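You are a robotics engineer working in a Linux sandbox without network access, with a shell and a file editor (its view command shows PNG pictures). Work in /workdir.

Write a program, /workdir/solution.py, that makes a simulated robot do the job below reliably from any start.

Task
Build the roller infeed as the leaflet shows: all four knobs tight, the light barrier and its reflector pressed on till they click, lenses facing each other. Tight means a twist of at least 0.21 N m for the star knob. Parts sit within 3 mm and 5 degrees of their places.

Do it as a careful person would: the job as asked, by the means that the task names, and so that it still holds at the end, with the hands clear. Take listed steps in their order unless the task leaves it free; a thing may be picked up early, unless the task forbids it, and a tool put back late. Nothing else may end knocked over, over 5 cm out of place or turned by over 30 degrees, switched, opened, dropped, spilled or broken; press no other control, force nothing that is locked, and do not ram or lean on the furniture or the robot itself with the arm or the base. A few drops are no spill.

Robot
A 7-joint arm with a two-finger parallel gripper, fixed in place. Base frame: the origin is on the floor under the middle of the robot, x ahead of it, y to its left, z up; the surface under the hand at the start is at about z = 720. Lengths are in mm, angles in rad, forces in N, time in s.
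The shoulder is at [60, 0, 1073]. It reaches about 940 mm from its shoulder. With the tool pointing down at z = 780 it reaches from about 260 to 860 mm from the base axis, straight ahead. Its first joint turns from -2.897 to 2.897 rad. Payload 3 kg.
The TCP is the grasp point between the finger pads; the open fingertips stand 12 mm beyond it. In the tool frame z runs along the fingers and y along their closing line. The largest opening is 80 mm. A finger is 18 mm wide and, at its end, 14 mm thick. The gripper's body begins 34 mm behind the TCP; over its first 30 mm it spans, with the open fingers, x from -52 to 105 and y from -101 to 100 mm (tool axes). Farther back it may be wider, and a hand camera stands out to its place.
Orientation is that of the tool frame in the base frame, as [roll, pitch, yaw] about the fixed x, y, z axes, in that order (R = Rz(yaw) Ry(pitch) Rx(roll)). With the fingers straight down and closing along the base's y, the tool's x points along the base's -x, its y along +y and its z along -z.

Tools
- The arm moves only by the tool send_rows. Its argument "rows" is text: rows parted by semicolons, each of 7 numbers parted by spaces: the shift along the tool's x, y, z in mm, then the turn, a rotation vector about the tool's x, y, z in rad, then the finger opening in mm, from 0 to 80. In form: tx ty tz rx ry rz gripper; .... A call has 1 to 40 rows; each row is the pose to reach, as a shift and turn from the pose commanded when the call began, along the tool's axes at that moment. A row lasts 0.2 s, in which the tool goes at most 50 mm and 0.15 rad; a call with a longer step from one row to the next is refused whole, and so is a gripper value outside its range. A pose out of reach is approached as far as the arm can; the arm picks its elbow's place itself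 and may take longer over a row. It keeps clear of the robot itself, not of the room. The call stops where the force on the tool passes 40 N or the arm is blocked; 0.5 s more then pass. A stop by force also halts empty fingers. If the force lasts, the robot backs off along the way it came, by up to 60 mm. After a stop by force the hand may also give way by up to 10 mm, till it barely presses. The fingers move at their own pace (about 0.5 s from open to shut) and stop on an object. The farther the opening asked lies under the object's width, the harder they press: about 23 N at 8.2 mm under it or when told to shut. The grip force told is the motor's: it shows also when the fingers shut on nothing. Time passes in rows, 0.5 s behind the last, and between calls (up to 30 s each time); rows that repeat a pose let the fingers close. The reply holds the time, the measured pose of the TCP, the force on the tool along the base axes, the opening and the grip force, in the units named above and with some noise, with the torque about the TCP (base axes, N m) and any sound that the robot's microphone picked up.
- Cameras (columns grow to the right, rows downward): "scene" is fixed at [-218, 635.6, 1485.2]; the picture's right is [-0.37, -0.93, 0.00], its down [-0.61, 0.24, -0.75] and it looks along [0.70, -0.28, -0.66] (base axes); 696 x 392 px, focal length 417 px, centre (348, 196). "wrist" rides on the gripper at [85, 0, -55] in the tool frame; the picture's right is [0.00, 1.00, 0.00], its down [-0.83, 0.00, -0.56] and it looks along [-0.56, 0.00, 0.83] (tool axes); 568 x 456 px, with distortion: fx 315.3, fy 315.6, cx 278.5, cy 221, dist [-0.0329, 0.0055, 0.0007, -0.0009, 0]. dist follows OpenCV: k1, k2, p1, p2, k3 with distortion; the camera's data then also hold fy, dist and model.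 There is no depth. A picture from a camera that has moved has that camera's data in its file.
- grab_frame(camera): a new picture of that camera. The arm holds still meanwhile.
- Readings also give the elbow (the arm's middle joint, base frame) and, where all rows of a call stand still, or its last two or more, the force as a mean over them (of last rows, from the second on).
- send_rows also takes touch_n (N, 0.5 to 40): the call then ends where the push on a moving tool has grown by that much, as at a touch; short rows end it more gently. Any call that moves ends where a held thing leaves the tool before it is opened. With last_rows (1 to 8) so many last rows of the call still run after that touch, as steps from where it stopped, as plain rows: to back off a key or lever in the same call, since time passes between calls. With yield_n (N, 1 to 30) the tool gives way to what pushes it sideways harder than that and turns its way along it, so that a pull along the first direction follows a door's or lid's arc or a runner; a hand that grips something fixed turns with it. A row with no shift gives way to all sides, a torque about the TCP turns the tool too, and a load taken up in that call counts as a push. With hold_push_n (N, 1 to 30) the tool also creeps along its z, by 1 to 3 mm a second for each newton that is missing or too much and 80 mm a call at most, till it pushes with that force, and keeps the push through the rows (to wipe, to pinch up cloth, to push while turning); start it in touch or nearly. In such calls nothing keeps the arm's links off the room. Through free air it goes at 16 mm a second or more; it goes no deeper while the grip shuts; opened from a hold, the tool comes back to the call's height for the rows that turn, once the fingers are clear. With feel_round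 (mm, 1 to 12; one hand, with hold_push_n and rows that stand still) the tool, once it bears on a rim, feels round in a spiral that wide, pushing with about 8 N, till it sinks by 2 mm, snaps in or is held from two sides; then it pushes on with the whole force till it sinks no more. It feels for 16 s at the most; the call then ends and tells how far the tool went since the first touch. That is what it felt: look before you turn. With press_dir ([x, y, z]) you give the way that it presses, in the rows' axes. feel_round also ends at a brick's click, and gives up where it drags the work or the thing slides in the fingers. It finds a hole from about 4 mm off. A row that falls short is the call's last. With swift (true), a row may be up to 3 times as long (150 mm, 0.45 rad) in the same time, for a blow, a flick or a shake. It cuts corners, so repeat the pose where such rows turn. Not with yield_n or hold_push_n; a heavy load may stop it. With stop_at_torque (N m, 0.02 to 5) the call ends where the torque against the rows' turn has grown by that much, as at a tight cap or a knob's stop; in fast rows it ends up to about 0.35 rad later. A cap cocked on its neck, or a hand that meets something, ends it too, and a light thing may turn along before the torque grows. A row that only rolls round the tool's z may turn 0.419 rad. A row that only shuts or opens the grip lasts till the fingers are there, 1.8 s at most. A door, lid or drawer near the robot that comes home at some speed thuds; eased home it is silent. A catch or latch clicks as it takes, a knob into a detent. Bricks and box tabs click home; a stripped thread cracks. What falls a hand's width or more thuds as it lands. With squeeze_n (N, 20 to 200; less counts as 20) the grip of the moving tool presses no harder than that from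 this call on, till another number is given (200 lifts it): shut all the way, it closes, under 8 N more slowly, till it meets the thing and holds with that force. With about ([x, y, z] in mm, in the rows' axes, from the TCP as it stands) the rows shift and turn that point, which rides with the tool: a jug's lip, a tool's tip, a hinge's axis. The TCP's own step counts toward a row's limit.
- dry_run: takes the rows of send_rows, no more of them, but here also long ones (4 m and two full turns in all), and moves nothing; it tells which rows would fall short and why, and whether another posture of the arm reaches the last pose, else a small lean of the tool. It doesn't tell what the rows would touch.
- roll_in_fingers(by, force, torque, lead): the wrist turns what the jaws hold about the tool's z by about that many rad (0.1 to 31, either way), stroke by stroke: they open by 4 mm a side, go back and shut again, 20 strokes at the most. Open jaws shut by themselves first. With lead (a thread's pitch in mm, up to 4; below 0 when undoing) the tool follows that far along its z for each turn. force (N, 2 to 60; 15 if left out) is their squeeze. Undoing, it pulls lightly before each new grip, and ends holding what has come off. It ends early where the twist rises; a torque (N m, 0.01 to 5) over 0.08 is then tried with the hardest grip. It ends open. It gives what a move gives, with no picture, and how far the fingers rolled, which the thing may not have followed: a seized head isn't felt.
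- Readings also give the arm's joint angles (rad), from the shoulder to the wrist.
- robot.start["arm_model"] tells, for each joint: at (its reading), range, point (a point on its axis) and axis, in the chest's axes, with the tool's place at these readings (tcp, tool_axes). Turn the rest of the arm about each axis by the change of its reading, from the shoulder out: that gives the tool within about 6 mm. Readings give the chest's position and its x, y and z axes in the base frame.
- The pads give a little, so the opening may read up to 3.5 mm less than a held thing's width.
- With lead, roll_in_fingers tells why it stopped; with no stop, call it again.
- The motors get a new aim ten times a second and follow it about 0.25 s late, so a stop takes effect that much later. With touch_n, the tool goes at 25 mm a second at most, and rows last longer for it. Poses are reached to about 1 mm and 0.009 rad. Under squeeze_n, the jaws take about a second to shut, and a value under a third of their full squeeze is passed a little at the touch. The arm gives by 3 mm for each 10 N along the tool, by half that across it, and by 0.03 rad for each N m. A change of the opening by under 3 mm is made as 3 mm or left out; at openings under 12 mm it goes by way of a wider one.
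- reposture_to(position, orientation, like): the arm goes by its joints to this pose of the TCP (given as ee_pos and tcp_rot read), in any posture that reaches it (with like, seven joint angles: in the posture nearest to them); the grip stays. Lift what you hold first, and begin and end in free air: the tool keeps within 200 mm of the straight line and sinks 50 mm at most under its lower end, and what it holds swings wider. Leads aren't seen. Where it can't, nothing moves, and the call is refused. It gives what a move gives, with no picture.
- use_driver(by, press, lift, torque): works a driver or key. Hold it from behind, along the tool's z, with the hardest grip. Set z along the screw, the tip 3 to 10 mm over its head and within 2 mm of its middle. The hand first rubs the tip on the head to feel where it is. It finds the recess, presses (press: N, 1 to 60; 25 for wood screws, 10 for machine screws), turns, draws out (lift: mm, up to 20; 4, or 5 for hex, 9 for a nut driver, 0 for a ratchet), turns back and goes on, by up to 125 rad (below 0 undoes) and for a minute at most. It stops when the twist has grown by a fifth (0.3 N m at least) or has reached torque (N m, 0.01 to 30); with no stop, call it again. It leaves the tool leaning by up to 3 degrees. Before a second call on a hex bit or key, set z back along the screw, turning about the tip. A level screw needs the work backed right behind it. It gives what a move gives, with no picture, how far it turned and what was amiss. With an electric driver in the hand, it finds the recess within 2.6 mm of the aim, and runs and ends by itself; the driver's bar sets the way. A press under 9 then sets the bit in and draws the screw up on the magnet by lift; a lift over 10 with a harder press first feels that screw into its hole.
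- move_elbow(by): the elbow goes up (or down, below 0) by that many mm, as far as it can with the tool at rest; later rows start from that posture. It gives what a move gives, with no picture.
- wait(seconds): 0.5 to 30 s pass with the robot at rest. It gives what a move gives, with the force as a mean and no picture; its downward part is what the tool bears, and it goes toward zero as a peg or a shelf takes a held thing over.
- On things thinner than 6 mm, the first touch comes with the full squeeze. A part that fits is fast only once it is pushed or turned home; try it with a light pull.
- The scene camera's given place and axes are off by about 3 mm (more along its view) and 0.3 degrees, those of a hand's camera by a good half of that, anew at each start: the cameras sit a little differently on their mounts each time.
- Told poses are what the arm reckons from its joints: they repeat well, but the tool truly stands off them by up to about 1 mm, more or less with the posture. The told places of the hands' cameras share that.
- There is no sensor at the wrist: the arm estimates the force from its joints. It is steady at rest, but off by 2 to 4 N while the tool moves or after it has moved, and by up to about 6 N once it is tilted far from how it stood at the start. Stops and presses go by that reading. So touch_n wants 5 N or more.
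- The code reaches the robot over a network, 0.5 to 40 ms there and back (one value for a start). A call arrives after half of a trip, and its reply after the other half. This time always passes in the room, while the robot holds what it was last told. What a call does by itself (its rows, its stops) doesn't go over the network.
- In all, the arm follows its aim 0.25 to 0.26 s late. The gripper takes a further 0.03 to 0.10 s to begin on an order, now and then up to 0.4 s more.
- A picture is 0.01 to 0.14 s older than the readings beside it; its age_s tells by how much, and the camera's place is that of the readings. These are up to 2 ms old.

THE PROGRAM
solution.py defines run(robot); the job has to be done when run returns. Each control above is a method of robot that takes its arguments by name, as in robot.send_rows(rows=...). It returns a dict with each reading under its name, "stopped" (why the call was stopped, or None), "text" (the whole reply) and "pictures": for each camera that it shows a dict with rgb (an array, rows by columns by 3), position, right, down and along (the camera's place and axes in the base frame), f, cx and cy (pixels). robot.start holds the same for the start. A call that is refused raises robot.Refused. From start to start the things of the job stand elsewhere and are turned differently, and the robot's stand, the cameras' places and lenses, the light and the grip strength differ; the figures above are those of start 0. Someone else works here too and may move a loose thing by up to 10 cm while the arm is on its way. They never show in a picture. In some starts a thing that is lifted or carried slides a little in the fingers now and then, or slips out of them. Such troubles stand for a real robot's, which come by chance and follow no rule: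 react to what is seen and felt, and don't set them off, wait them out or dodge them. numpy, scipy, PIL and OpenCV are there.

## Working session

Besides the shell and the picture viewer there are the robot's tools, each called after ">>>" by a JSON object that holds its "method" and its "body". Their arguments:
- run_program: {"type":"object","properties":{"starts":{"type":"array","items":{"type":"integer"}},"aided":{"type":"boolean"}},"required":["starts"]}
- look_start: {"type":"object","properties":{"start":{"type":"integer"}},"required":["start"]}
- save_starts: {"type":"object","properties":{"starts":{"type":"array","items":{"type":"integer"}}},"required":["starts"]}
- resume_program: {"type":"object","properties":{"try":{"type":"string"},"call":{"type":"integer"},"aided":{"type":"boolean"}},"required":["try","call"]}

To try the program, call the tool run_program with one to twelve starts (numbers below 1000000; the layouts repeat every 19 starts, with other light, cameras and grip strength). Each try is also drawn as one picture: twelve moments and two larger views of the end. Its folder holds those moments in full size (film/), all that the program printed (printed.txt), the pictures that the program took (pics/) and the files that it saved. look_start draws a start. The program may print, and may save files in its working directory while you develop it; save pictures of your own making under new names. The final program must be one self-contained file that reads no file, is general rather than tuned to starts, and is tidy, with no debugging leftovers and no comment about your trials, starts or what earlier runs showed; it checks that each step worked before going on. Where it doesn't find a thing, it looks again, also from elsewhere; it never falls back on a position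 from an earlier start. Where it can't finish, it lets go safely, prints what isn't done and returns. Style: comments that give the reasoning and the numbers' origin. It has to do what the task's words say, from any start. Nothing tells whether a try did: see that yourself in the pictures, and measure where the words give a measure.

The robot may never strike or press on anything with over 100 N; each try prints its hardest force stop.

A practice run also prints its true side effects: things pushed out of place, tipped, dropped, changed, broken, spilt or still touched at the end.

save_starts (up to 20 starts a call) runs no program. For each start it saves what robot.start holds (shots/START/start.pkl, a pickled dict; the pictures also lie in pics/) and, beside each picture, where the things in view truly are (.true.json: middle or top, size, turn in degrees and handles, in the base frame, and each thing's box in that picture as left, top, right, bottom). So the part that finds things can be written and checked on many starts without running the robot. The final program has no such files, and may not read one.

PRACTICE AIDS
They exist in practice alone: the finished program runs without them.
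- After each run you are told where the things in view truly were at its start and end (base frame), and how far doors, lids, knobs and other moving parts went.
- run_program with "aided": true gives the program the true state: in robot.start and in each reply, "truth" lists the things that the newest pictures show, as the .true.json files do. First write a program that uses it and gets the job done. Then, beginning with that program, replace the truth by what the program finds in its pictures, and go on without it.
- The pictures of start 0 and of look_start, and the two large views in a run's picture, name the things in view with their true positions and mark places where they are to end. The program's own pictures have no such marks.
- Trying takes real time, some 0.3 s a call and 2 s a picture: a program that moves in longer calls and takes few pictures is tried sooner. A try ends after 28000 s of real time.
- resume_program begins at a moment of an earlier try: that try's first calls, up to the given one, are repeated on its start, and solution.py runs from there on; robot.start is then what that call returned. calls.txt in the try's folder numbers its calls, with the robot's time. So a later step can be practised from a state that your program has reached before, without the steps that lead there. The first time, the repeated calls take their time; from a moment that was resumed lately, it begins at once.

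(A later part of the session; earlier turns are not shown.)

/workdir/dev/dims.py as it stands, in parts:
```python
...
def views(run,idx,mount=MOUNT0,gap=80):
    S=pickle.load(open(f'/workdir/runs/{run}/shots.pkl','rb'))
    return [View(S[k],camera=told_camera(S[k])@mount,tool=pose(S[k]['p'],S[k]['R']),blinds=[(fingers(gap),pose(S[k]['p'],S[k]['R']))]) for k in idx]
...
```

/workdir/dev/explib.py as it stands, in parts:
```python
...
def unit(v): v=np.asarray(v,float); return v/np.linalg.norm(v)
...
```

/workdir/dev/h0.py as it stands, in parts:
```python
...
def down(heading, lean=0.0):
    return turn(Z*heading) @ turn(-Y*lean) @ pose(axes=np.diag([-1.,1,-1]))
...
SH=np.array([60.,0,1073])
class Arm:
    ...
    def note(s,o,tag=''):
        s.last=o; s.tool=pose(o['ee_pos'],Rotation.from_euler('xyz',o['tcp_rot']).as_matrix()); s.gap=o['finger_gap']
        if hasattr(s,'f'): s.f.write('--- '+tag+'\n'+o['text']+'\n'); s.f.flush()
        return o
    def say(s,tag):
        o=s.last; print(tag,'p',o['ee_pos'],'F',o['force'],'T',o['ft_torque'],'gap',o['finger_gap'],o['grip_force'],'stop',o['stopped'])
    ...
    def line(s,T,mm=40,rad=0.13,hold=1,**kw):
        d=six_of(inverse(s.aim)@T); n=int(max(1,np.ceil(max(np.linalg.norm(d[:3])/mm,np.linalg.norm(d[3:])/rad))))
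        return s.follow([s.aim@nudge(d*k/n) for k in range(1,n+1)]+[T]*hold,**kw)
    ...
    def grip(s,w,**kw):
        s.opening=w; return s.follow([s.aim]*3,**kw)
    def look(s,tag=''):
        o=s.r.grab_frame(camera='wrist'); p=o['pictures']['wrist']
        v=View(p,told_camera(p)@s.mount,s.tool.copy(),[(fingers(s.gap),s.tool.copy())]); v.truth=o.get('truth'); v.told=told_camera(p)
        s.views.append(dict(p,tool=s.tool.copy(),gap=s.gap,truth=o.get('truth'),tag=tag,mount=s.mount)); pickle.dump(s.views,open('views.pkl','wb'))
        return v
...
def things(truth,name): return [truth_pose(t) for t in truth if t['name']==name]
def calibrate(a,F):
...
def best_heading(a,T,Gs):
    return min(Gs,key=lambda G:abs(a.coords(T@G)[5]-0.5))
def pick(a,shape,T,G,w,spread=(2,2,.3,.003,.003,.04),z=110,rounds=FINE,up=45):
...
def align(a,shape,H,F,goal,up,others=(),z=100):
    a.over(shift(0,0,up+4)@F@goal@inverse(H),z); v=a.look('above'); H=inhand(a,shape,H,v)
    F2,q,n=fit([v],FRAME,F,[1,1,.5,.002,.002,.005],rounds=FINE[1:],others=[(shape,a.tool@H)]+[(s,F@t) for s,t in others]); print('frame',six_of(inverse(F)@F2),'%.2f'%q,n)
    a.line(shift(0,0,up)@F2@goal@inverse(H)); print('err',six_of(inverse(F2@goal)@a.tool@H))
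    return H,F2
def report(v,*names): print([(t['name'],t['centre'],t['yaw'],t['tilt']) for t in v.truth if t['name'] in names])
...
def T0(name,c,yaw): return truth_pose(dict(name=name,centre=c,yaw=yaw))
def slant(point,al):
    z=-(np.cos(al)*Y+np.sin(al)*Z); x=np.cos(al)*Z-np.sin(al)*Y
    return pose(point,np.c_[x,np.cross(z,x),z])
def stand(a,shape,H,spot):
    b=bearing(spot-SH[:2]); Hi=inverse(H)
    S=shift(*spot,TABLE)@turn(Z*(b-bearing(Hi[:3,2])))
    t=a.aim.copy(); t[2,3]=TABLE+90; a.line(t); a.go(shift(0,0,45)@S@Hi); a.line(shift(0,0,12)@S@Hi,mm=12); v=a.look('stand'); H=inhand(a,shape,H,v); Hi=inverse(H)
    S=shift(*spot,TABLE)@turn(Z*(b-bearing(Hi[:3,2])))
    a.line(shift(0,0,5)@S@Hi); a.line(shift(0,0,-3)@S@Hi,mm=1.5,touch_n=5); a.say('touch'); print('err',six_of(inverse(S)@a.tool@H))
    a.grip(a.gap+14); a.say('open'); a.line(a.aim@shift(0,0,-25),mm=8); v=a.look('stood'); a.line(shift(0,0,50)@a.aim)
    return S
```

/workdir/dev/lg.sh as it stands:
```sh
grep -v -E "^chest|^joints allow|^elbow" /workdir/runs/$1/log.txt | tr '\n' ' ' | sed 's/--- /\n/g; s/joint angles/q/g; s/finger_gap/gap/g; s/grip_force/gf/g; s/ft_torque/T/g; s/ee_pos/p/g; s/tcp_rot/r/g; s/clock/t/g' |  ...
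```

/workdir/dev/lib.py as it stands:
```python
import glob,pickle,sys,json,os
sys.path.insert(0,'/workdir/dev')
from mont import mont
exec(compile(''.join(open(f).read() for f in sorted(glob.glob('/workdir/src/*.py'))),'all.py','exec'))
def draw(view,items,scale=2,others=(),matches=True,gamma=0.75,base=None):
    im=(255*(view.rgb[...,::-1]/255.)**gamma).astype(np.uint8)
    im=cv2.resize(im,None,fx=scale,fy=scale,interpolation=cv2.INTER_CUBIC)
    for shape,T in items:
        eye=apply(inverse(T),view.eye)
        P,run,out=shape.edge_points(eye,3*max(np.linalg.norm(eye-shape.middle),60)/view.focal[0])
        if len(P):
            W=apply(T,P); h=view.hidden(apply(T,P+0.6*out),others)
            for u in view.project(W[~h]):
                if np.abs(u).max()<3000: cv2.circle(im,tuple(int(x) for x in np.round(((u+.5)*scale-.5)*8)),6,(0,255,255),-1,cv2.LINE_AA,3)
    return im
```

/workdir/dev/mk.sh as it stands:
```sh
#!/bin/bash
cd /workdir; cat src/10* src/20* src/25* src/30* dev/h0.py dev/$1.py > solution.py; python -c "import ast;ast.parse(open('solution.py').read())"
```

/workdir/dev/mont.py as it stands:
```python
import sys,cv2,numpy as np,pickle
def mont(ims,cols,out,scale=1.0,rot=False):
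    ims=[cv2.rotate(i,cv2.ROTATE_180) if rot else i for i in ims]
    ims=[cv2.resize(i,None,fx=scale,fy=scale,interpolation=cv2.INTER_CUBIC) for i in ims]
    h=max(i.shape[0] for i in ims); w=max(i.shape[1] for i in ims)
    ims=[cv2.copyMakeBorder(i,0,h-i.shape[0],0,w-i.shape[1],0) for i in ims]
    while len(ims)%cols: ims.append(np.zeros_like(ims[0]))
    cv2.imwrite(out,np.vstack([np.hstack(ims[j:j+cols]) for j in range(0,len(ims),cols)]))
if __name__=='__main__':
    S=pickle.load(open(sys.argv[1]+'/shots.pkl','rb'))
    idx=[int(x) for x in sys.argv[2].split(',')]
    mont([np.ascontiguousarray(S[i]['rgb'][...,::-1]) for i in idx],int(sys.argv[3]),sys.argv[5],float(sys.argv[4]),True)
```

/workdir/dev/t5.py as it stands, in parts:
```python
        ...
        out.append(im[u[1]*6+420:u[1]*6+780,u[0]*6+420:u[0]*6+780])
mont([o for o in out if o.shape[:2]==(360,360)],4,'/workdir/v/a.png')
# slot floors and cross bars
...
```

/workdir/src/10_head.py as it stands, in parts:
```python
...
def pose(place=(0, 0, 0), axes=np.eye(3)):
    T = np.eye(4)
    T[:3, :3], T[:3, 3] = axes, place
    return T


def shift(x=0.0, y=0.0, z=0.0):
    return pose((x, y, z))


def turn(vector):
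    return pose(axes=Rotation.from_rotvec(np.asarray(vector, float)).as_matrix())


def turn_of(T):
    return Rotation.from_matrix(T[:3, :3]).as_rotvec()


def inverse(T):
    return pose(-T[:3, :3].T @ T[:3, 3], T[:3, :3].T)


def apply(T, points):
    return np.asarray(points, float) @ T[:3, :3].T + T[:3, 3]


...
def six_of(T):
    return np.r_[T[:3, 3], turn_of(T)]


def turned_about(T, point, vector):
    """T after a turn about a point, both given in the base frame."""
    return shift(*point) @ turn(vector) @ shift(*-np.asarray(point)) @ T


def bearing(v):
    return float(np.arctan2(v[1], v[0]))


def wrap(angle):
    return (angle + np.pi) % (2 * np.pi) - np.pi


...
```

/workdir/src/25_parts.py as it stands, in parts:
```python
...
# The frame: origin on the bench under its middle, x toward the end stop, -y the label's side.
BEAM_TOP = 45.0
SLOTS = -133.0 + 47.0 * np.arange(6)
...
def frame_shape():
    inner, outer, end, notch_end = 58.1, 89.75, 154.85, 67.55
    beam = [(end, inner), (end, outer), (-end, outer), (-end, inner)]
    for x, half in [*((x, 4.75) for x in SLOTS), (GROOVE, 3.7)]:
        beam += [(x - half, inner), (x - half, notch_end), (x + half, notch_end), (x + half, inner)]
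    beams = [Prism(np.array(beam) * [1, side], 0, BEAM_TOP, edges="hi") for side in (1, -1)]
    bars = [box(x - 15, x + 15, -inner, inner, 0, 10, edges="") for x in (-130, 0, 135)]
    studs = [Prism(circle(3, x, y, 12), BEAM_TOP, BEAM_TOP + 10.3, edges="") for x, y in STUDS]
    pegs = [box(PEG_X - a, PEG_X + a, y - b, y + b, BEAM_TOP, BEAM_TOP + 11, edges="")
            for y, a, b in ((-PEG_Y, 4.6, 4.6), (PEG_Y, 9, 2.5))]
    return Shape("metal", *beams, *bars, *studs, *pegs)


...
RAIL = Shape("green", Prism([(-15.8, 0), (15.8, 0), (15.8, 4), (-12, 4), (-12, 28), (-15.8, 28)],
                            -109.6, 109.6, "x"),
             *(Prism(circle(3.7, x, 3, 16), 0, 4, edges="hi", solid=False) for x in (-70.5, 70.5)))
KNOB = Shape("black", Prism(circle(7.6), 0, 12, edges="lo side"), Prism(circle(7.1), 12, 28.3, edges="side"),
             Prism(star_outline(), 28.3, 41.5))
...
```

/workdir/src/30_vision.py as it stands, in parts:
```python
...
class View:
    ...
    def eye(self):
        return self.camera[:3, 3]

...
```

```bash
cd /workdir && cat > dev/k1.py <<'E'
from lib import *
np.set_printoptions(suppress=True,precision=3,linewidth=200)
s=pickle.load(open('/workdir/shots/0/start.pkl','rb')); m=s['arm_model']; ch=np.array(s['chest position'])
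P=np.array(m['point'])+ch; A=unit(m['axis']); at=np.array(m['at']); T0=pose(np.array(m['tcp'])+ch,Rotation.from_matrix(np.array(m['tool_axes']).T).as_matrix())
def fk(q):
    T=np.eye(4); J=[];
    for p,a,d in zip(P,A,q-at):
        J.append((apply(T,p),T[:3,:3]@a)); T=T@turned_about(np.eye(4),p,a*d)
    T=T@T0
    return T,np.array([np.r_[np.cross(a,T[:3,3]-p)/1000,a] for p,a in J]).T
def track(q,poses,k=0,rest=None,n=3):
    q=np.array(q)
    for G in poses:
        for _ in range(n):
            T,J=fk(q); e=np.r_[(G[:3,3]-T[:3,3])/1000,turn_of(G@inverse(T))]
            Ji=J.T@np.linalg.inv(J@J.T+1e-6*np.eye(6)); q=q+Ji@e
            if k: q=q+k*(np.eye(7)-Ji@J)@(rest-q)
    return q
if __name__=='__main__':
  L=pickle.load(open('/workdir/runs/012_start0/L.pkl','rb'))
  for q0,T,poses,q1,st,txt,tool in L:
    q1=np.array(q1); T1,J=fk(q1); n=np.linalg.svd(J)[2][-1]; n*=np.sign(n[0])
    print(q1,'pinv diff',(track(q0,poses)-q1)@n,'n',n,np.linalg.norm(T1[:3,3]-tool[:3,3]).round(1),st)
E
python dev/k1.py
```

```text
[ 0.309  0.094 -0.007  2.388  0.002  0.661 -0.003] pinv diff 0.011598412785156309 n [ 0.703  0.    -0.699  0.     0.107  0.    -0.077] 0.8 None
[ 0.55   0.098  0.25   2.386 -0.035  0.665  0.026] pinv diff 0.015320161810969332 n [ 0.702 -0.018 -0.698  0.001  0.114 -0.002 -0.082] 0.4 None
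[ 0.745  0.103  0.452  2.388 -0.068  0.665  0.049] pinv diff 0.009047863340466028 n [ 0.7   -0.035 -0.695  0.002  0.129 -0.005 -0.092] 0.5 None
[ 0.731  0.047  0.457  2.728 -0.047  0.374  0.031] pinv diff 0.006226916033174295 n [ 0.712 -0.017 -0.691  0.001  0.1   -0.002 -0.071] 0.6 None
[ 0.36  -0.428  1.148  3.03   0.953  0.489 -0.623] pinv diff 1.11759501337716 n [ 0.403  0.304 -0.542  0.068 -0.505 -0.287  0.331] 0.8 None
[-0.035 -0.424  1.14   3.03   0.942  0.483 -2.119] pinv diff 0.6521128670499797 n [ 0.406  0.296 -0.545  0.067 -0.507 -0.28   0.333] 0.4 None
[-0.597  0.07   0.867  2.723 -0.147  0.382 -2.997] pinv diff -0.1333013510587368 n [ 0.704 -0.06  -0.662  0.005  0.202 -0.012 -0.144] 0.6 None
[-1.377  1.381  1.225  2.594 -2.855  0.843 -1.583] pinv diff 0.44525643115032737 n [ 0.254 -0.653  0.054 -0.05  -0.004 -0.189  0.684] 0.4 None
[-1.11   1.374  1.475  2.276 -1.475  1.375  0.841] pinv diff -1.051707356201589 n [ 0.063 -0.67  -0.215  0.013  0.39  -0.589 -0.048] 0.5 None
[-1.131  1.328  1.627  2.262 -1.337  1.47   0.826] pinv diff -0.003640404979461633 n [ 0.046  0.673  0.194 -0.03  -0.4    0.577  0.114] 0.6 None
[-0.831  0.576  1.08   2.332 -0.829  0.716  2.068] pinv diff -1.149072366884896 n [ 0.385 -0.424 -0.401  0.065  0.542 -0.316 -0.336] 0.6 None
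[-1.068  0.829  1.173  2.337 -0.476  0.644  1.63 ] pinv diff -0.19475058747933974 n [ 0.225 -0.428 -0.184  0.057  0.685 -0.195 -0.471] 0.4 None
[ 1.614  0.843 -1.04   2.243 -0.319  0.812  2.073] pinv diff -2.099122469704798 n [ 0.335  0.41  -0.292  0.038  0.642 -0.139 -0.45 ] 0.6 None
[ 0.71   0.278 -0.387  2.389  0.215  0.518 -0.155] pinv diff -0.09394414317682534 n [ 0.647  0.076 -0.611 -0.014  0.365  0.039 -0.258] 0.5 None
[ 0.738  0.105 -0.436  2.379  0.072  0.681 -0.052] pinv diff 0.028518239044818573 n [ 0.7    0.035 -0.696 -0.002  0.128  0.005 -0.092] 0.7 None
[ 0.354  0.969 -0.398  1.173  0.286  1.574 -0.145] pinv diff 0.0063541245112885905 n [ 0.415  0.151 -0.682 -0.026  0.517  0.094 -0.251] 1.4 None
[ 0.192  0.93  -0.14   1.182  0.099  1.55  -1.552] pinv diff -0.004713023887398071 n [ 0.448  0.053 -0.692 -0.009  0.502  0.032 -0.254] 0.6 None
[ 0.621  0.101 -0.319  2.381  0.047  0.677 -0.033] pinv diff 0.049755693540712354 n [ 0.702  0.024 -0.697 -0.001  0.118  0.003 -0.085] 0.7 None
[ 0.534  0.045 -0.227  2.73   0.021  0.367 -1.51 ] pinv diff 0.003451043819102576 n [ 0.712  0.007 -0.693 -0.     0.089  0.001 -0.063] 0.3 None
[ 0.529 -0.024 -0.23   2.731 -0.021  0.433 -1.48 ] pinv diff 0.0066197083508765485 n [ 0.702 -0.004 -0.71  -0.    -0.042  0.     0.03 ] 0.5 None
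```

```bash
cd /workdir && sed -i 's/^BEAM_TOP = 45.0/BEAM_TOP = 46.0/; s/BEAM_TOP + 10.3/BEAM_TOP + 10.5/' src/25_parts.py && python - <<'E'
s=open('/workdir/dev/h0.py').read()
s=s.replace("def stand(a,shape,H,spot):\n    b=bearing(spot-SH[:2])","def stand(a,shape,H,spot,b):\n    pass")
open('/workdir/dev/h0.py','w').write(s)
E
cat > dev/m5.py <<'E'
def run(robot):
    a=Arm(robot); tr=robot.start['truth']
    F=calibrate(a,things(tr,'roller frame')[0])
    for T,side in zip(things(tr,'guide rail')[::-1],(1,-1)):
        G=best_heading(a,T,[shift(0,-13.9,20)@down(h) for h in (0,np.pi)])
        H=pick(a,RAIL,T,G,16,z=110)
        goal=shift(-39,74*side,46)@turn(Z*(0 if side>0 else np.pi))
        H,F2=align(a,RAIL,H,F,goal,14,z=110)
        a.line(shift(0,0,-5)@F2@goal@inverse(H),mm=3,touch_n=8); a.say('touch'); print('err',six_of(inverse(F2@goal)@a.tool@H))
        a.grip(16); a.line(shift(0,0,50)@a.aim,mm=15)
    T=T0('star knob',[574,104,734.5],-34)
    H=pick(a,KNOB,T,slant([0,4,35],0.55),46,spread=(2,2,.3,.03,.03,.06),z=120,up=30)
    S=stand(a,KNOB,H,np.array([480,230.]),np.radians(146))
    G=best_heading(a,S,[shift(0,0,38)@down(k*np.pi/5+np.pi/10) for k in range(10)])
    H=pick(a,KNOB,S,G,46,spread=(2,2,.3,.003,.003,.1),z=110,up=30); report(a.look(),'star knob')
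    goal=shift(31.5,77,50); goal=goal@turn(Z*(0-bearing(-inverse(H)[:3,0])))
    others=[(RAIL,shift(-39,74,46))]
    H,F2=align(a,KNOB,H,F,goal,12,others,z=130)
    a.line(shift(0,0,-1)@F2@goal@inverse(H),mm=2,touch_n=6); a.say('touch'); print('err',six_of(inverse(F2@goal)@a.tool@H)); report(a.look('on'),'star knob')
    pickle.dump((F,a.mount,H,F2@goal),open('state.pkl','wb'))
E
dev/mk.sh m5
```

```text
(no output)
```

>>> {"method": "run_program", "body": {"starts": [19], "aided": true}}

```text
start 19: the program ran to its end; ended at 110 s after 76 calls; force stops 0; side effects: infeed knob2 is still touched; picture: runs/013_start19/film.png
truly, at the start (base frame, mm): roller frame middle [574.0, 394.0, 748.0], turned -45.0 degrees; roller middle [194.0, 463.0, 741.0], turned 44.0 degrees; roller middle [230.0, 498.0, 741.0], turned 44.0 degrees; roller middle [266.0, 533.0, 741.0], turned 44.0 degrees; roller middle [273.0, 319.0, 735.0], turned -135.0 degrees; roller middle [325.0, 616.0, 741.0], turned 44.0 degrees; roller middle [466.0, 728.0, 735.0], turned -12.0 degrees; guide rail middle [410.0, 357.0, 734.0], turned -48.0 degrees; guide rail middle [376.0, 304.0, 734.0], turned 138.0 degrees; end stop middle [878.0, 148.0, 753.0], turned 66.0 degrees; star knob middle [722.0, 63.0, 735.0], turned -27.0 degrees; star knob middle [784.0, 254.0, 735.0], turned 107.0 degrees; star knob middle [574.0, 104.0, 735.0], turned -34.0 degrees; star knob middle [735.0, 212.0, 735.0], turned 115.0 degrees; light barrier middle [638.0, 135.0, 730.0], turned -55.0 degrees; reflector middle [668.0, 12.0, 728.0], turned -135.0 degrees
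truly, at the end (base frame, mm): roller frame middle [574.0, 394.0, 748.0], turned -45.0 degrees; roller middle [194.0, 463.0, 741.0], turned 44.0 degrees; roller middle [230.0, 498.0, 741.0], turned 44.0 degrees; roller middle [266.0, 533.0, 741.0], turned 44.0 degrees; roller middle [273.0, 319.0, 735.0], turned -135.0 degrees; roller middle [325.0, 616.0, 741.0], turned 44.0 degrees; roller middle [466.0, 728.0, 735.0], turned -12.0 degrees; guide rail middle [495.0, 369.0, 780.0], turned 135.0 degrees; guide rail middle [599.0, 474.0, 780.0], turned -45.0 degrees; end stop middle [878.0, 148.0, 753.0], turned 66.0 degrees; star knob middle [722.0, 63.0, 735.0], turned -27.0 degrees; star knob middle [784.0, 254.0, 735.0], turned 107.0 degrees; star knob middle [650.0, 426.0, 796.0], turned -153.0 degrees; star knob middle [735.0, 212.0, 735.0], turned 115.0 degrees; light barrier middle [638.0, 135.0, 730.0], turned -55.0 degrees; reflector middle [668.0, 12.0, 728.0], turned -135.0 degrees
hand [-0.395 -0.89  -1.365 -0.009  0.005  0.011] 0.98 275
in hand [ 1.205  1.393 -0.154  0.002  0.001  0.002] 0.94 264
frame [ 0.312  0.201  0.204  0.     0.    -0.004] 0.58 87
err [-0.413 -0.308 13.607 -0.001 -0.004 -0.001]
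touch p [504.7, 378.7, 786.4] F [-1.7, -2.0, 3.3] T [0.06, 0.18, 0.11] gap 3.8 40.8 stop stopped in row 7: the force on the tool changed by as much as was asked; the commanded pose now lies on the row's line, as far along as the tool got
err [-0.252 -0.262  0.706 -0.001 -0.003  0.001]
fit 0.76 83
down p [561.0, 113.1, 740.4] F [-0.3, -0.6, 0.2] T [0.0, -0.15, 0.13] gap 46.0 0.1 stop None
grip p [560.9, 113.1, 740.3] F [0.6, 0.0, 1.1] T [0.01, 0.04, -0.03] gap 30.8 40.5 stop None
lift p [560.8, 113.2, 765.0] F [1.2, -1.4, -0.1] T [0.05, 0.09, -0.05] gap 30.8 41.2 stop None
in hand [ 0.817  0.419 -0.569 -0.002 -0.014  0.004] 0.77 72
in hand [-0.312  0.369 -0.156 -0.    -0.002  0.005] 0.74 66
touch p [483.4, 226.7, 760.1] F [2.4, 3.3, 4.4] T [-0.25, -0.27, 0.28] gap 30.8 41.0 stop stopped in row 3: the force on the tool changed by as much as was asked; the commanded pose now lies on the row's line, as far along as the tool got
err [-0.394  0.788  5.914  0.008  0.012 -0.   ]
open p [483.4, 226.7, 759.9] F [2.1, 2.6, 6.3] T [-0.15, -0.37, 0.25] gap 44.8 0.0 stop None
fit 0.78 102
down p [479.8, 231.3, 757.8] F [1.5, 1.0, 1.8] T [-0.12, 0.15, -0.06] gap 44.8 0.0 stop None
grip p [479.1, 231.4, 757.8] F [1.2, 0.5, 1.2] T [-0.1, 0.16, -0.1] gap 31.2 41.4 stop None
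lift p [480.0, 231.4, 782.7] F [0.1, 0.3, 0.8] T [-0.09, 0.03, -0.02] gap 31.2 41.6 stop None
in hand [ 0.654 -0.052 -0.959  0.     0.015 -0.002] 0.65 86
[('star knob', [722.0, 63.0, 735.0], -27.0, 90), ('star knob', [784.0, 254.0, 735.0], 107.0, 90), ('star knob', [481.0, 230.0, 766.0], -34.0, 0), ('star knob', [735.0, 212.0, 735.0], 115.0, 90)]
in hand [ 1.024  0.479  0.083  0.002  0.006 -0.006] 0.65 87
frame [-1.485  1.006  0.348 -0.001 -0.    -0.002] 0.98 158
err [ 0.859  0.079  7.481  0.012 -0.001  0.004]
touch p [651.0, 426.1, 813.6] F [0.1, 0.8, 1.7] T [-0.12, 0.04, 0.07] gap 31.2 41.4 stop stopped in row 2: the force on the tool changed by as much as was asked; the commanded pose now lies on the row's line, as far along as the tool got
err [ 0.614  0.811  6.379  0.01  -0.002  0.004]
[('star knob', [722.0, 63.0, 735.0], -27.0, 90), ('star knob', [784.0, 254.0, 735.0], 107.0, 90), ('star knob', [650.0, 426.0, 796.0], -153.0, 0), ('star knob', [735.0, 212.0, 735.0], 115.0, 90)]
```

```bash
cd /workdir && cat runs/013_start19/printed.txt | cut -c1-200 | head -22; dev/lg.sh 013_start19 '28,56' 260; cat > dev/vv.py <<'E'
from lib import *
S=pickle.load(open('/workdir/runs/%s/views.pkl'%sys.argv[1],'rb'))
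idx=[int(x) for x in sys.argv[2].split(',')] if len(sys.argv)>2 else range(len(S))
ims=[]
for i in idx:
    im=(255*(S[i]['rgb'][...,::-1]/255.)**0.75).astype(np.uint8).copy(); cv2.putText(im,'%d %s'%(i,S[i]['tag']),(5,20),0,0.7,(0,255,255),2); ims.append(im)
mont(ims,min(3,len(ims)),'/workdir/v/a.png',float(sys.argv[3]) if len(sys.argv)>3 else 0.8)
print([(i,s['tag']) for i,s in enumerate(S)])
E
python dev/vv.py 013_start19 -9,-8,-7,-6,-5,-4,-3,-2,-1
```

```text
cal [-0.1868, -0.216, 0.856, -0.0024, -0.0001, -0.0064, 0.7018, 2.678, -3.5876, -0.003, -0.0013, 0.0077]
fit 0.93 292
down p [385.6, 315.4, 741.0] F [1.1, -0.7, 0.6] T [0.0, 0.17, -0.05] gap 16.3 0.0 stop None
grip p [385.7, 315.4, 741.0] F [2.3, -0.3, 0.4] T [-0.07, 0.26, -0.09] gap 3.8 41.0 stop None
lift p [385.3, 315.1, 765.8] F [0.5, 1.0, -0.9] T [-0.18, 0.01, -0.07] gap 3.8 40.8 stop None
in hand [ 0.371 -0.595 -0.588  0.003  0.005  0.013] 0.94 265
in hand [ 0.465  0.974 -0.75   0.006 -0.001  0.004] 0.95 270
frame [-0.136 -0.814  0.064  0.    -0.001 -0.002] 0.99 209
err [ 0.093 -0.054 13.706 -0.001  0.002 -0.001]
touch p [588.7, 463.1, 786.8] F [-1.1, 1.0, 0.6] T [-0.16, -0.09, -0.02] gap 3.8 40.8 stop stopped in row 8: the force on the tool changed by as much as was asked; the commanded pose now lies on the r
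err [-0.293  0.041  1.307 -0.001  0.003 -0.001]
fit 0.77 337
down p [399.5, 348.1, 740.7] F [-0.4, 0.1, 0.8] T [-0.14, 0.13, -0.1] gap 16.0 0.0 stop None
grip p [399.5, 348.0, 740.6] F [-1.6, 0.0, 1.5] T [-0.08, -0.01, -0.14] gap 3.8 40.9 stop None
lift p [400.1, 347.3, 764.8] F [0.1, -1.0, -0.7] T [0.13, 0.22, -0.04] gap 3.8 41.0 stop None
in hand [-0.395 -0.89  -1.365 -0.009  0.005  0.011] 0.98 275
in hand [ 1.205  1.393 -0.154  0.002  0.001  0.002] 0.94 264
frame [ 0.312  0.201  0.204  0.     0.    -0.004] 0.58 87
err [-0.413 -0.308 13.607 -0.001 -0.004 -0.001]
touch p [504.7, 378.7, 786.4] F [-1.7, -2.0, 3.3] T [0.06, 0.18, 0.11] gap 3.8 40.8 stop stopped in row 7: the force on the tool changed by as much as was asked; the commanded pose now lies on the row
err [-0.252 -0.262  0.706 -0.001 -0.003  0.001]
fit 0.76 83
{} t: 62.8 p: [504.9, 378.6, 799.3] r: [-3.135, 0.001, 2.356] force: [-0.2, -0.1, -1.1] T: [-0.05, -0.09, -0.05] gap: 3.8 gf: 41.0 q: [1.035, 0.579, -0.318, 2.063, 0.326, 0.553, 1.271] 
{'touch_n': 8} t: 64.8 p: [504.7, 378.7, 786.4] r: [-3.135, 0.002, 2.358] force: [-1.7, -2.0, 3.3] T: [0.06, 0.18, 0.11] gap: 3.8 gf: 40.8 q: [1.025, 0.609, -0.302, 2.054, 0.339, 0.532, 1.262] stopped in row 7: the force on the tool changed by as much as was a
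{} t: 65.9 p: [504.7, 378.7, 786.4] r: [-3.135, 0.002, 2.358] force: [0.3, -0.9, 2.0] mean force: [0.21, -1.06, 2.03] T: [-0.05, 0.08, -0.04] gap: 16.0 gf: 0.1 q: [1.025, 0.609, -0.302, 2.054, 0.339, 0.532, 1.262] 
{} t: 67.4 p: [504.7, 378.7, 836.6] r: [-3.135, 0.002, 2.358] force: [-0.5, 0.6, 0.6] T: [-0.13, -0.16, -0.09] gap: 16.0 gf: 0.1 q: [1.058, 0.497, -0.347, 2.079, 0.281, 0.616, 1.299] 
{} t: 68.1 p: [504.8, 378.7, 839.4] r: [-3.135, 0.002, 2.358] force: [1.7, 1.4, 0.0] T: [-0.13, 0.19, -0.06] gap: 46.0 gf: 0.1 q: [1.059, 0.49, -0.349, 2.08, 0.278, 0.621, 1.302] 
{} t: 71.4 p: [561.6, 112.4, 841.2] r: [-3.138, 0.553, 2.55] force: [0.0, -0.3, 0.3] T: [0.06, 0.12, -0.04] gap: 46.0 gf: 0.0 q: [1.347, 0.585, -1.011, 2.536, -0.194, -0.01, 1.278] 
{} t: 72.9 p: [562.6, 111.8, 768.8] r: [-3.138, 0.553, 2.548] force: [0.6, -0.2, 0.8] T: [0.02, 0.07, -0.08] gap: 46.0 gf: 0.1 q: [1.176, 0.777, -0.808, 2.466, -0.141, -0.145, 1.332] 
{} t: 73.9 p: [561.1, 113.3, 760.3] r: [3.135, 0.518, 2.545] force: [-1.7, 0.1, 0.9] T: [0.06, -0.14, -0.01] gap: 46.0 gf: 0.0 q: [1.112, 0.763, -0.756, 2.456, -0.155, -0.15, 1.323] 
{} t: 75.2 p: [561.0, 113.1, 740.4] r: [3.135, 0.518, 2.543] force: [-0.3, -0.6, 0.2] T: [0.0, -0.15, 0.13] gap: 46.0 gf: 0.1 q: [1.082, 0.819, -0.719, 2.429, -0.141, -0.18, 1.337] 
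{} t: 76.5 p: [560.9, 113.1, 740.3] r: [3.14, 0.513, 2.541] force: [0.6, 0.0, 1.1] mean force: [0.47, -0.17, 1.02] T: [0.01, 0.04, -0.03] gap: 30.8 gf: 40.5 q: [1.08, 0.815, -0.717, 2.426, -0.141, -0.168, 1.337] 
{} t: 78.0 p: [560.8, 113.2, 765.0] r: [3.14, 0.513, 2.541] force: [1.2, -1.4, -0.1] T: [0.05, 0.09, -0.05] gap: 30.8 gf: 41.2 q: [1.119, 0.744, -0.763, 2.461, -0.147, -0.129, 1.311] 
{} t: 79.1 p: [561.0, 113.2, 810.2] r: [3.142, 0.513, 2.541] force: [-1.5, -0.2, -1.6] T: [-0.04, -0.17, 0.01] gap: 30.8 gf: 40.7 q: [1.215, 0.621, -0.871, 2.506, -0.157, -0.045, 1.264] 
{} t: 83.0 p: [483.7, 227.2, 798.7] r: [3.138, -1.031, 2.55] force: [2.9, 3.3, 3.9] T: [-0.16, -0.14, 0.37] gap: 30.8 gf: 40.4 q: [-0.086, 0.724, 0.34, 1.936, 0.504, 1.318, 0.515] 
{} t: 84.3 p: [483.8, 226.8, 766.1] r: [3.138, -1.03, 2.549] force: [3.4, 3.4, 1.4] T: [-0.21, -0.09, 0.33] gap: 30.8 gf: 41.1 q: [-0.072, 0.801, 0.326, 1.902, 0.494, 1.278, 0.496] 
{} t: 85.3 p: [483.3, 226.8, 760.4] r: [3.112, -1.03, 2.574] force: [1.9, 3.5, 7.0] T: [-0.18, -0.61, 0.25] gap: 30.8 gf: 40.7 q: [-0.073, 0.813, 0.328, 1.902, 0.494, 1.265, 0.478] 
{'touch_n': 5} t: 86.4 p: [483.4, 226.7, 760.1] r: [3.107, -1.026, 2.581] force: [2.4, 3.3, 4.4] T: [-0.25, -0.27, 0.28] gap: 30.8 gf: 41.0 q: [-0.073, 0.812, 0.328, 1.902, 0.494, 1.264, 0.475] stopped in row 3: the force on the tool changed by as much as was 
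{} t: 87.7 p: [483.4, 226.7, 759.9] r: [3.101, -1.028, 2.587] force: [2.1, 2.6, 6.3] mean force: [2.05, 2.58, 6.08] T: [-0.15, -0.37, 0.25] gap: 44.8 gf: 0.0 q: [-0.075, 0.813, 0.328, 1.901, 0.494, 1.264, 0.471] 
{} t: 89.2 p: [501.2, 215.1, 772.0] r: [3.131, -1.03, 2.56] force: [3.1, 4.3, 2.9] T: [-0.36, -0.06, 0.42] gap: 44.8 gf: 0.1 q: [-0.082, 0.813, 0.314, 1.848, 0.473, 1.326, 0.499] 
{} t: 90.3 p: [501.2, 215.3, 821.8] r: [3.129, -1.028, 2.56] force: [2.5, 3.5, 2.7] T: [-0.21, -0.13, 0.25] gap: 44.8 gf: 0.1 q: [-0.099, 0.7, 0.33, 1.892, 0.492, 1.386, 0.527] 
{} t: 91.0 p: [501.0, 215.3, 829.2] r: [3.131, -1.03, 2.56] force: [3.9, 3.4, 2.2] T: [-0.2, -0.05, 0.35] gap: 44.8 gf: 0.1 q: [-0.103, 0.684, 0.332, 1.897, 0.494, 1.396, 0.531] 
{} t: 95.3 p: [480.6, 230.8, 829.6] r: [3.126, -0.011, -1.852] force: [-0.1, -0.6, 0.7] T: [-0.04, -0.02, -0.01] gap: 44.8 gf: 0.0 q: [0.059, 0.297, 0.405, 2.447, -0.264, 0.454, -0.6] 
{} t: 96.6 p: [480.0, 230.0, 787.3] r: [3.133, -0.009, -1.852] force: [-0.4, 0.0, 0.9] T: [-0.05, 0.04, 0.03] gap: 44.8 gf: 0.0 q: [0.122, 0.414, 0.319, 2.426, -0.372, 0.356, -0.52] 
{} t: 97.5 p: [479.7, 231.3, 777.8] r: [3.133, -0.009, -1.862] force: [-1.2, -0.6, 2.0] T: [0.06, 0.02, -0.02] gap: 44.8 gf: 0.1 q: [0.143, 0.44, 0.298, 2.417, -0.389, 0.337, -0.494] 
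{} t: 98.9 p: [479.8, 231.3, 757.8] r: [3.133, -0.009, -1.862] force: [1.5, 1.0, 1.8] T: [-0.12, 0.15, -0.06] gap: 44.8 gf: 0.0 q: [0.176, 0.496, 0.258, 2.398, -0.426, 0.298, -0.466] 
{} t: 100.2 p: [479.1, 231.4, 757.8] r: [3.133, -0.007, -1.862] force: [1.2, 0.5, 1.2] mean force: [1.43, 0.55, 1.34] T: [-0.1, 0.16, -0.1] gap: 31.2 gf: 41.4 q: [0.176, 0.496, 0.257, 2.4, -0.426, 0.297, -0.466] 
{} t: 101.7 p: [480.0, 231.4, 782.7] r: [3.133, -0.007, -1.862] force: [0.1, 0.3, 0.8] T: [-0.09, 0.03, -0.02] gap: 31.2 gf: 41.6 q: [0.134, 0.428, 0.309, 2.421, -0.38, 0.347, -0.503] 
{} t: 102.7 p: [480.3, 231.9, 849.9] r: [3.133, -0.007, -1.862] force: [1.3, -0.3, -0.2] T: [-0.08, 0.24, -0.08] gap: 31.2 gf: 41.6 q: [0.038, 0.241, 0.44, 2.456, -0.216, 0.489, -0.621] 
{} t: 107.3 p: [652.2, 426.0, 846.0] r: [-3.133, 0.007, 2.354] force: [0.5, 1.1, 0.8] T: [-0.11, 0.09, 0.08] gap: 31.2 gf: 40.7 q: [0.613, 0.834, 0.017, 1.398, -0.026, 0.918, 1.426] 
{} t: 108.5 p: [651.4, 425.6, 818.9] r: [-3.133, 0.007, 2.354] force: [0.6, 0.3, 0.0] T: [-0.05, 0.0, 0.02] gap: 31.2 gf: 40.4 q: [0.613, 0.878, 0.016, 1.395, -0.026, 0.878, 1.426] 
[(0, 'cal'), (1, 'cal'), (2, 'cal'), (3, 'cal'), (4, 'pre'), (5, 'held'), (6, 'above'), (7, 'pre'), (8, 'held'), (9, 'above'), (10, 'pre'), (11, 'held'), (12, 'stand'), (13, 'stood'), (14, 'pre'), (15, 'held'), (16, ''), (17, 'above'), (18, 'on')]
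```

View /workdir/v/a.png

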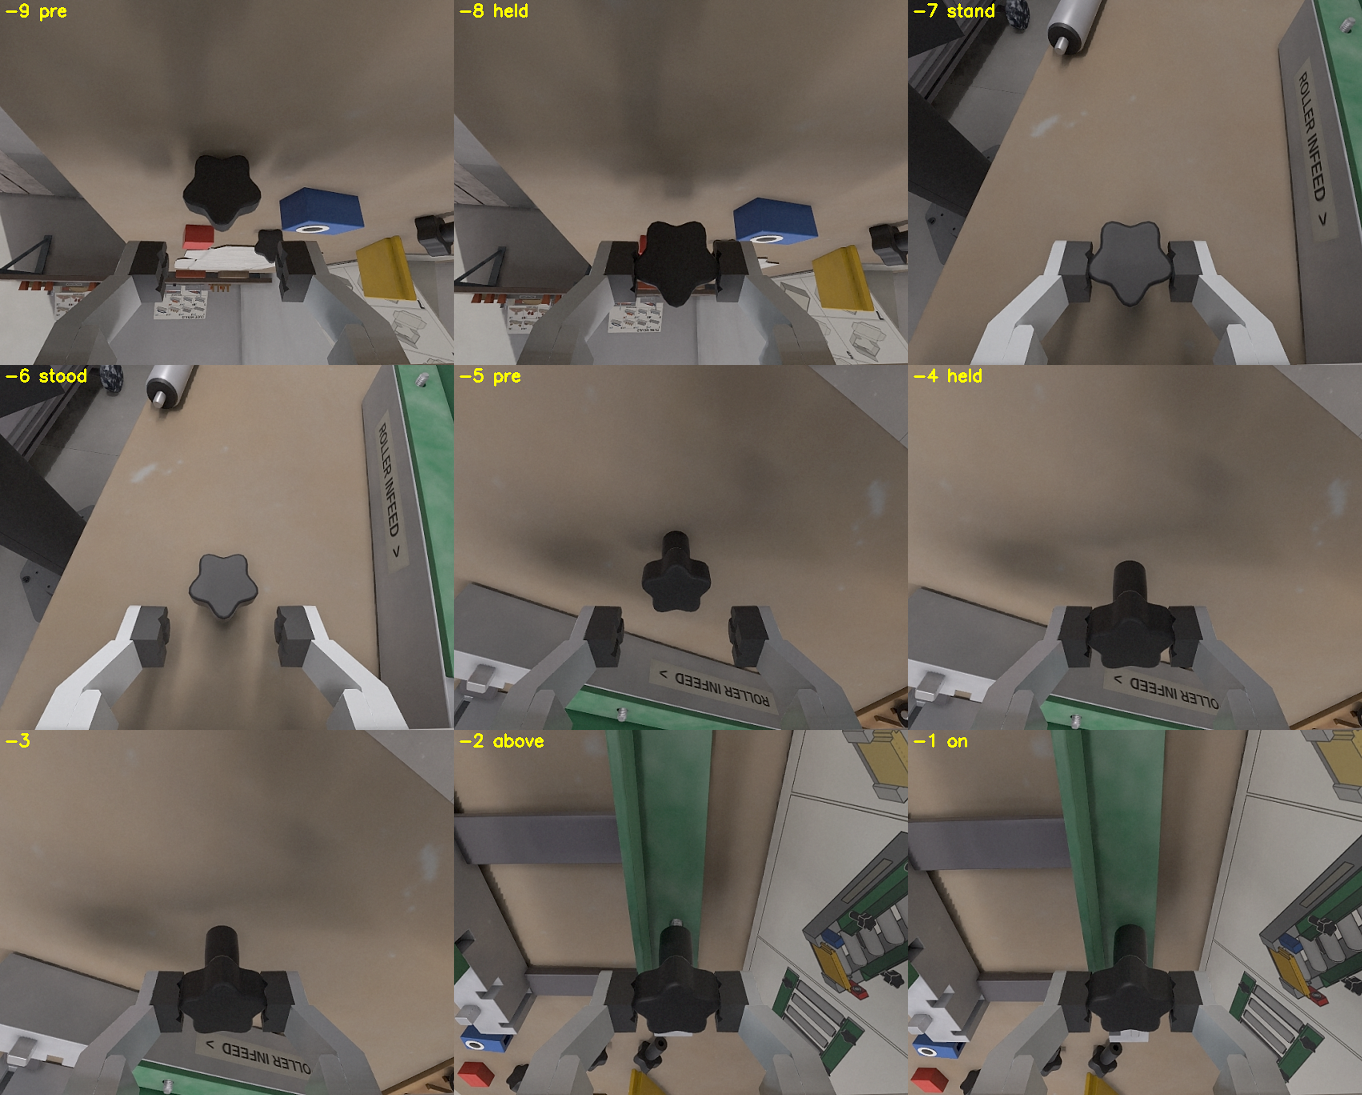

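```bash
cd /workdir && cat > dev/m6.py <<'E'
def run(robot):
    a=Arm(robot)
    for k in range(3):
        o=a.note(robot.roll_in_fingers(by=25,force=15,torque=0.3,lead=1.0)); print(o['text'].replace('\n',' ')[:900]); print([k for k in o if k not in robot.start]); report(a.look(),'star knob','roller frame')
E
dev/mk.sh m6; tail -3 runs/013_start19/calls.txt
```

```text
74 109.4 s send_rows
75 110.4 s send_rows
76 110.4 s grab_frame
```

>>> {"method": "resume_program", "body": {"try": "013_start19", "call": 75, "aided": true}}

```text
start 19: the program ran to its end; ended at 259 s after 6 calls; force stops 0; side effects: none; picture: runs/014_start19/film.png
truly, at the start (base frame, mm): roller frame middle [574.0, 394.0, 748.0], turned -45.0 degrees; roller middle [194.0, 463.0, 741.0], turned 44.0 degrees; roller middle [230.0, 498.0, 741.0], turned 44.0 degrees; roller middle [266.0, 533.0, 741.0], turned 44.0 degrees; roller middle [273.0, 319.0, 735.0], turned -135.0 degrees; roller middle [325.0, 616.0, 741.0], turned 44.0 degrees; roller middle [466.0, 728.0, 735.0], turned -12.0 degrees; guide rail middle [410.0, 357.0, 734.0], turned -48.0 degrees; guide rail middle [376.0, 304.0, 734.0], turned 138.0 degrees; end stop middle [878.0, 148.0, 753.0], turned 66.0 degrees; star knob middle [722.0, 63.0, 735.0], turned -27.0 degrees; star knob middle [784.0, 254.0, 735.0], turned 107.0 degrees; star knob middle [574.0, 104.0, 735.0], turned -34.0 degrees; star knob middle [735.0, 212.0, 735.0], turned 115.0 degrees; light barrier middle [638.0, 135.0, 730.0], turned -55.0 degrees; reflector middle [668.0, 12.0, 728.0], turned -135.0 degrees
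truly, at the end (base frame, mm): roller frame middle [574.0, 394.0, 748.0], turned -45.0 degrees; roller middle [194.0, 463.0, 741.0], turned 44.0 degrees; roller middle [230.0, 498.0, 741.0], turned 44.0 degrees; roller middle [266.0, 533.0, 741.0], turned 44.0 degrees; roller middle [273.0, 319.0, 735.0], turned -135.0 degrees; roller middle [325.0, 616.0, 741.0], turned 44.0 degrees; roller middle [466.0, 728.0, 735.0], turned -12.0 degrees; guide rail middle [495.0, 369.0, 780.0], turned 135.0 degrees; guide rail middle [599.0, 473.0, 780.0], turned -45.0 degrees; end stop middle [878.0, 148.0, 753.0], turned 66.0 degrees; star knob middle [722.0, 63.0, 735.0], turned -27.0 degrees; star knob middle [784.0, 254.0, 735.0], turned 107.0 degrees; star knob middle [652.0, 427.0, 791.0], turned -1.0 degrees; star knob middle [735.0, 212.0, 735.0], turned 115.0 degrees; light barrier middle [638.0, 135.0, 730.0], turned -55.0 degrees; reflector middle [668.0, 12.0, 728.0], turned -135.0 degrees
clock: 172.0 ee_pos: [650.5, 426.0, 811.8] tcp_rot: [-3.126, 0.008, 1.812] force: [-0.4, 0.8, 1.9] mean force: [-0.38, 0.89, 1.92] ft_torque: [-0.08, -0.03, 0.03] finger_gap: 48.3 grip_force: 0.0 joint angles: [0.759, 0.904, -0.176, 1.379, 0.178, 0.892, 1.864] elbow: [287.0, 195.0, 1204.9] chest position: [0.0, 0.1, 1073.1] chest axes: [[1.0, 0.0, 0.0], [0.0, 1.0, 0.0], [0.0, 0.0, 1.0]] fingers rolled: 16.232 strokes: 6
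['mean force', 'fingers rolled', 'strokes']
[('roller frame', [574.0, 394.0, 748.0], -45.0, 0), ('star knob', [722.0, 63.0, 735.0], -27.0, 90), ('star knob', [784.0, 254.0, 735.0], 107.0, 90), ('star knob', [652.0, 427.0, 794.0], -5.0, 0), ('star knob', [735.0, 212.0, 735.0], 115.0, 90)]
clock: 233.0 ee_pos: [650.4, 426.9, 808.3] tcp_rot: [-3.142, 0.002, 1.801] force: [0.1, 0.9, 1.0] mean force: [0.12, 0.7, 1.14] ft_torque: [-0.14, 0.1, -0.01] finger_gap: 48.3 grip_force: 0.0 joint angles: [0.778, 0.906, -0.197, 1.396, 0.202, 0.862, 1.862] elbow: [284.0, 198.0, 1205.0] chest position: [0.0, 0.1, 1073.1] chest axes: [[1.0, 0.0, 0.0], [0.0, 1.0, 0.0], [0.0, 0.0, 1.0]] fingers rolled: 15.708 strokes: 6
['mean force', 'fingers rolled', 'strokes']
[('roller frame', [574.0, 394.0, 748.0], -45.0, 0), ('star knob', [722.0, 63.0, 735.0], -27.0, 90), ('star knob', [784.0, 254.0, 735.0], 107.0, 90), ('star knob', [649.0, 427.0, 791.0], 175.0, 0), ('star knob', [735.0, 212.0, 735.0], 115.0, 90)]
clock: 258.5 ee_pos: [650.0, 427.6, 808.1] tcp_rot: [3.14, 0.0, 2.822] force: [0.6, 0.4, 0.8] mean force: [0.43, 0.29, 0.84] ft_torque: [0.06, 0.15, -0.13] finger_gap: 48.3 grip_force: 0.0 joint angles: [0.637, 0.892, -0.012, 1.401, 0.014, 0.845, 0.939] elbow: [300.1, 175.8, 1206.9] chest position: [0.0, 0.1, 1073.1] chest axes: [[1.0, 0.0, 0.0], [0.0, 1.0, 0.0], [0.0, 0.0, 1.0]] fingers rolled: 2.374 strokes: 3 stopped: the twist at the wrist rose to the torque asked for
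['mean force', 'fingers rolled', 'strokes']
[('roller frame', [574.0, 394.0, 748.0], -45.0, 0), ('star knob', [722.0, 63.0, 735.0], -27.0, 90), ('star knob', [784.0, 254.0, 735.0], 107.0, 90), ('star knob', [652.0, 427.0, 791.0], -1.0, 0), ('star knob', [735.0, 212.0, 735.0], 115.0, 90)]
```

```bash
cd /workdir && cat > dev/m7.py <<'E'
def run(robot):
    a=Arm(robot)
    def yaw():
        return [(t['yaw'],t['centre']) for t in a.look().truth if t['name'] in('star knob','roller frame') and t['centre'][2]>745]
    def tq():
        return np.mean([a.note(robot.wait(seconds=0.5))['ft_torque'][2] for k in range(4)])
    a.grip(0); a.say('grip'); t0=tq(); y0=bearing(a.tool[:3,0]); print(t0,yaw())
    for k in range(14):
        a.line(a.aim@turn(Z*(0.01 if k<6 else 0.04))); print('%d rot %.3f tq %.2f gap %.1f'%(k,wrap(bearing(a.tool[:3,0])-y0),tq()-t0,a.gap),yaw(),[l for l in a.last['text'].split('\n') if 'sound' in l or 'heard' in l])
    a.grip(48)
    for T in (0.5,0.8,1.2,2.0):
        o=a.note(robot.roll_in_fingers(by=6,force=15,torque=T,lead=1.0)); print(T,o['text'].replace('\n',' ').split('chest axes')[1][50:],yaw())
E
dev/mk.sh m7; tail -3 runs/014_start19/calls.txt
```

```text
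79 233.0 s grab_frame
80 258.5 s roll_in_fingers
81 258.5 s grab_frame
```

>>> {"method": "resume_program", "body": {"try": "014_start19", "call": 80, "aided": true}}

```text
start 19: the program ran to its end; ended at 467 s after 99 calls; force stops 0; side effects: none; picture: runs/015_start19/film.png
truly, at the start (base frame, mm): roller frame middle [574.0, 394.0, 748.0], turned -45.0 degrees; roller middle [194.0, 463.0, 741.0], turned 44.0 degrees; roller middle [230.0, 498.0, 741.0], turned 44.0 degrees; roller middle [266.0, 533.0, 741.0], turned 44.0 degrees; roller middle [273.0, 319.0, 735.0], turned -135.0 degrees; roller middle [325.0, 616.0, 741.0], turned 44.0 degrees; roller middle [466.0, 728.0, 735.0], turned -12.0 degrees; guide rail middle [410.0, 357.0, 734.0], turned -48.0 degrees; guide rail middle [376.0, 304.0, 734.0], turned 138.0 degrees; end stop middle [878.0, 148.0, 753.0], turned 66.0 degrees; star knob middle [722.0, 63.0, 735.0], turned -27.0 degrees; star knob middle [784.0, 254.0, 735.0], turned 107.0 degrees; star knob middle [574.0, 104.0, 735.0], turned -34.0 degrees; star knob middle [735.0, 212.0, 735.0], turned 115.0 degrees; light barrier middle [638.0, 135.0, 730.0], turned -55.0 degrees; reflector middle [668.0, 12.0, 728.0], turned -135.0 degrees
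truly, at the end (base frame, mm): roller frame middle [573.0, 393.0, 748.0], turned -46.0 degrees; roller middle [194.0, 463.0, 741.0], turned 44.0 degrees; roller middle [230.0, 498.0, 741.0], turned 44.0 degrees; roller middle [266.0, 533.0, 741.0], turned 44.0 degrees; roller middle [273.0, 319.0, 735.0], turned -135.0 degrees; roller middle [325.0, 616.0, 741.0], turned 44.0 degrees; roller middle [466.0, 728.0, 735.0], turned -12.0 degrees; guide rail middle [494.0, 369.0, 780.0], turned 134.0 degrees; guide rail middle [599.0, 472.0, 780.0], turned -46.0 degrees; end stop middle [878.0, 148.0, 753.0], turned 66.0 degrees; star knob middle [722.0, 63.0, 735.0], turned -27.0 degrees; star knob middle [784.0, 254.0, 735.0], turned 107.0 degrees; star knob middle [651.0, 424.0, 791.0], turned -24.0 degrees; star knob middle [735.0, 212.0, 735.0], turned 115.0 degrees; light barrier middle [638.0, 135.0, 730.0], turned -55.0 degrees; reflector middle [668.0, 12.0, 728.0], turned -135.0 degrees
grip p [650.0, 427.7, 807.8] F [-1.5, -0.7, 3.7] T [-0.51, 0.17, -0.32] gap 30.0 41.0 stop None
0.0075 [(-45.0, [574.0, 394.0, 748.0]), (-1.0, [652.0, 427.0, 791.0])]
0 rot -0.004 tq 0.06 gap 30.0 [(-45.0, [574.0, 394.0, 748.0]), (-1.0, [652.0, 427.0, 791.0])] []
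1 rot -0.012 tq -0.04 gap 30.0 [(-45.0, [574.0, 394.0, 748.0]), (-1.0, [652.0, 427.0, 791.0])] []
2 rot -0.021 tq 0.00 gap 30.0 [(-45.0, [574.0, 394.0, 748.0]), (-2.0, [652.0, 427.0, 791.0])] []
3 rot -0.031 tq -0.02 gap 30.0 [(-45.0, [574.0, 394.0, 748.0]), (-2.0, [652.0, 427.0, 791.0])] []
4 rot -0.045 tq 0.01 gap 30.0 [(-45.0, [574.0, 394.0, 748.0]), (-3.0, [652.0, 427.0, 791.0])] []
5 rot -0.054 tq 0.04 gap 30.0 [(-45.0, [574.0, 394.0, 748.0]), (-3.0, [652.0, 426.0, 791.0])] []
6 rot -0.089 tq 0.11 gap 30.0 [(-45.0, [574.0, 394.0, 748.0]), (-5.0, [652.0, 426.0, 791.0])] []
7 rot -0.129 tq 0.05 gap 30.0 [(-45.0, [574.0, 394.0, 748.0]), (-7.0, [652.0, 426.0, 791.0])] []
8 rot -0.169 tq 0.15 gap 30.0 [(-45.0, [574.0, 394.0, 748.0]), (-9.0, [652.0, 426.0, 791.0])] []
9 rot -0.207 tq 0.08 gap 30.0 [(-45.0, [574.0, 394.0, 748.0]), (-11.0, [652.0, 426.0, 791.0])] []
10 rot -0.246 tq 0.12 gap 30.0 [(-45.0, [574.0, 394.0, 748.0]), (-13.0, [652.0, 426.0, 791.0])] []
11 rot -0.286 tq 0.18 gap 30.0 [(-45.0, [574.0, 394.0, 748.0]), (-15.0, [652.0, 426.0, 791.0])] []
12 rot -0.322 tq 0.22 gap 30.0 [(-45.0, [574.0, 394.0, 748.0]), (-17.0, [652.0, 426.0, 791.0])] []
13 rot -0.361 tq 0.28 gap 30.0 [(-45.0, [574.0, 394.0, 748.0]), (-19.0, [652.0, 426.0, 791.0])] []
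0.5 0]] fingers rolled: 6.004 strokes: 3 [(-45.0, [573.0, 394.0, 748.0]), (-22.0, [651.0, 425.0, 791.0])]
0.8 0]] fingers rolled: 6.004 strokes: 5 [(-45.0, [573.0, 393.0, 748.0]), (-24.0, [651.0, 424.0, 791.0])]
1.2 0]] fingers rolled: 6.004 strokes: 3 [(-46.0, [573.0, 393.0, 748.0]), (-26.0, [651.0, 424.0, 791.0])]
2.0 0]] fingers rolled: 1.815 strokes: 5 stopped: it turns too hard, or the strokes slip, at about 0.88 N m [(-46.0, [573.0, 393.0, 748.0]), (-24.0, [651.0, 424.0, 791.0])]
```

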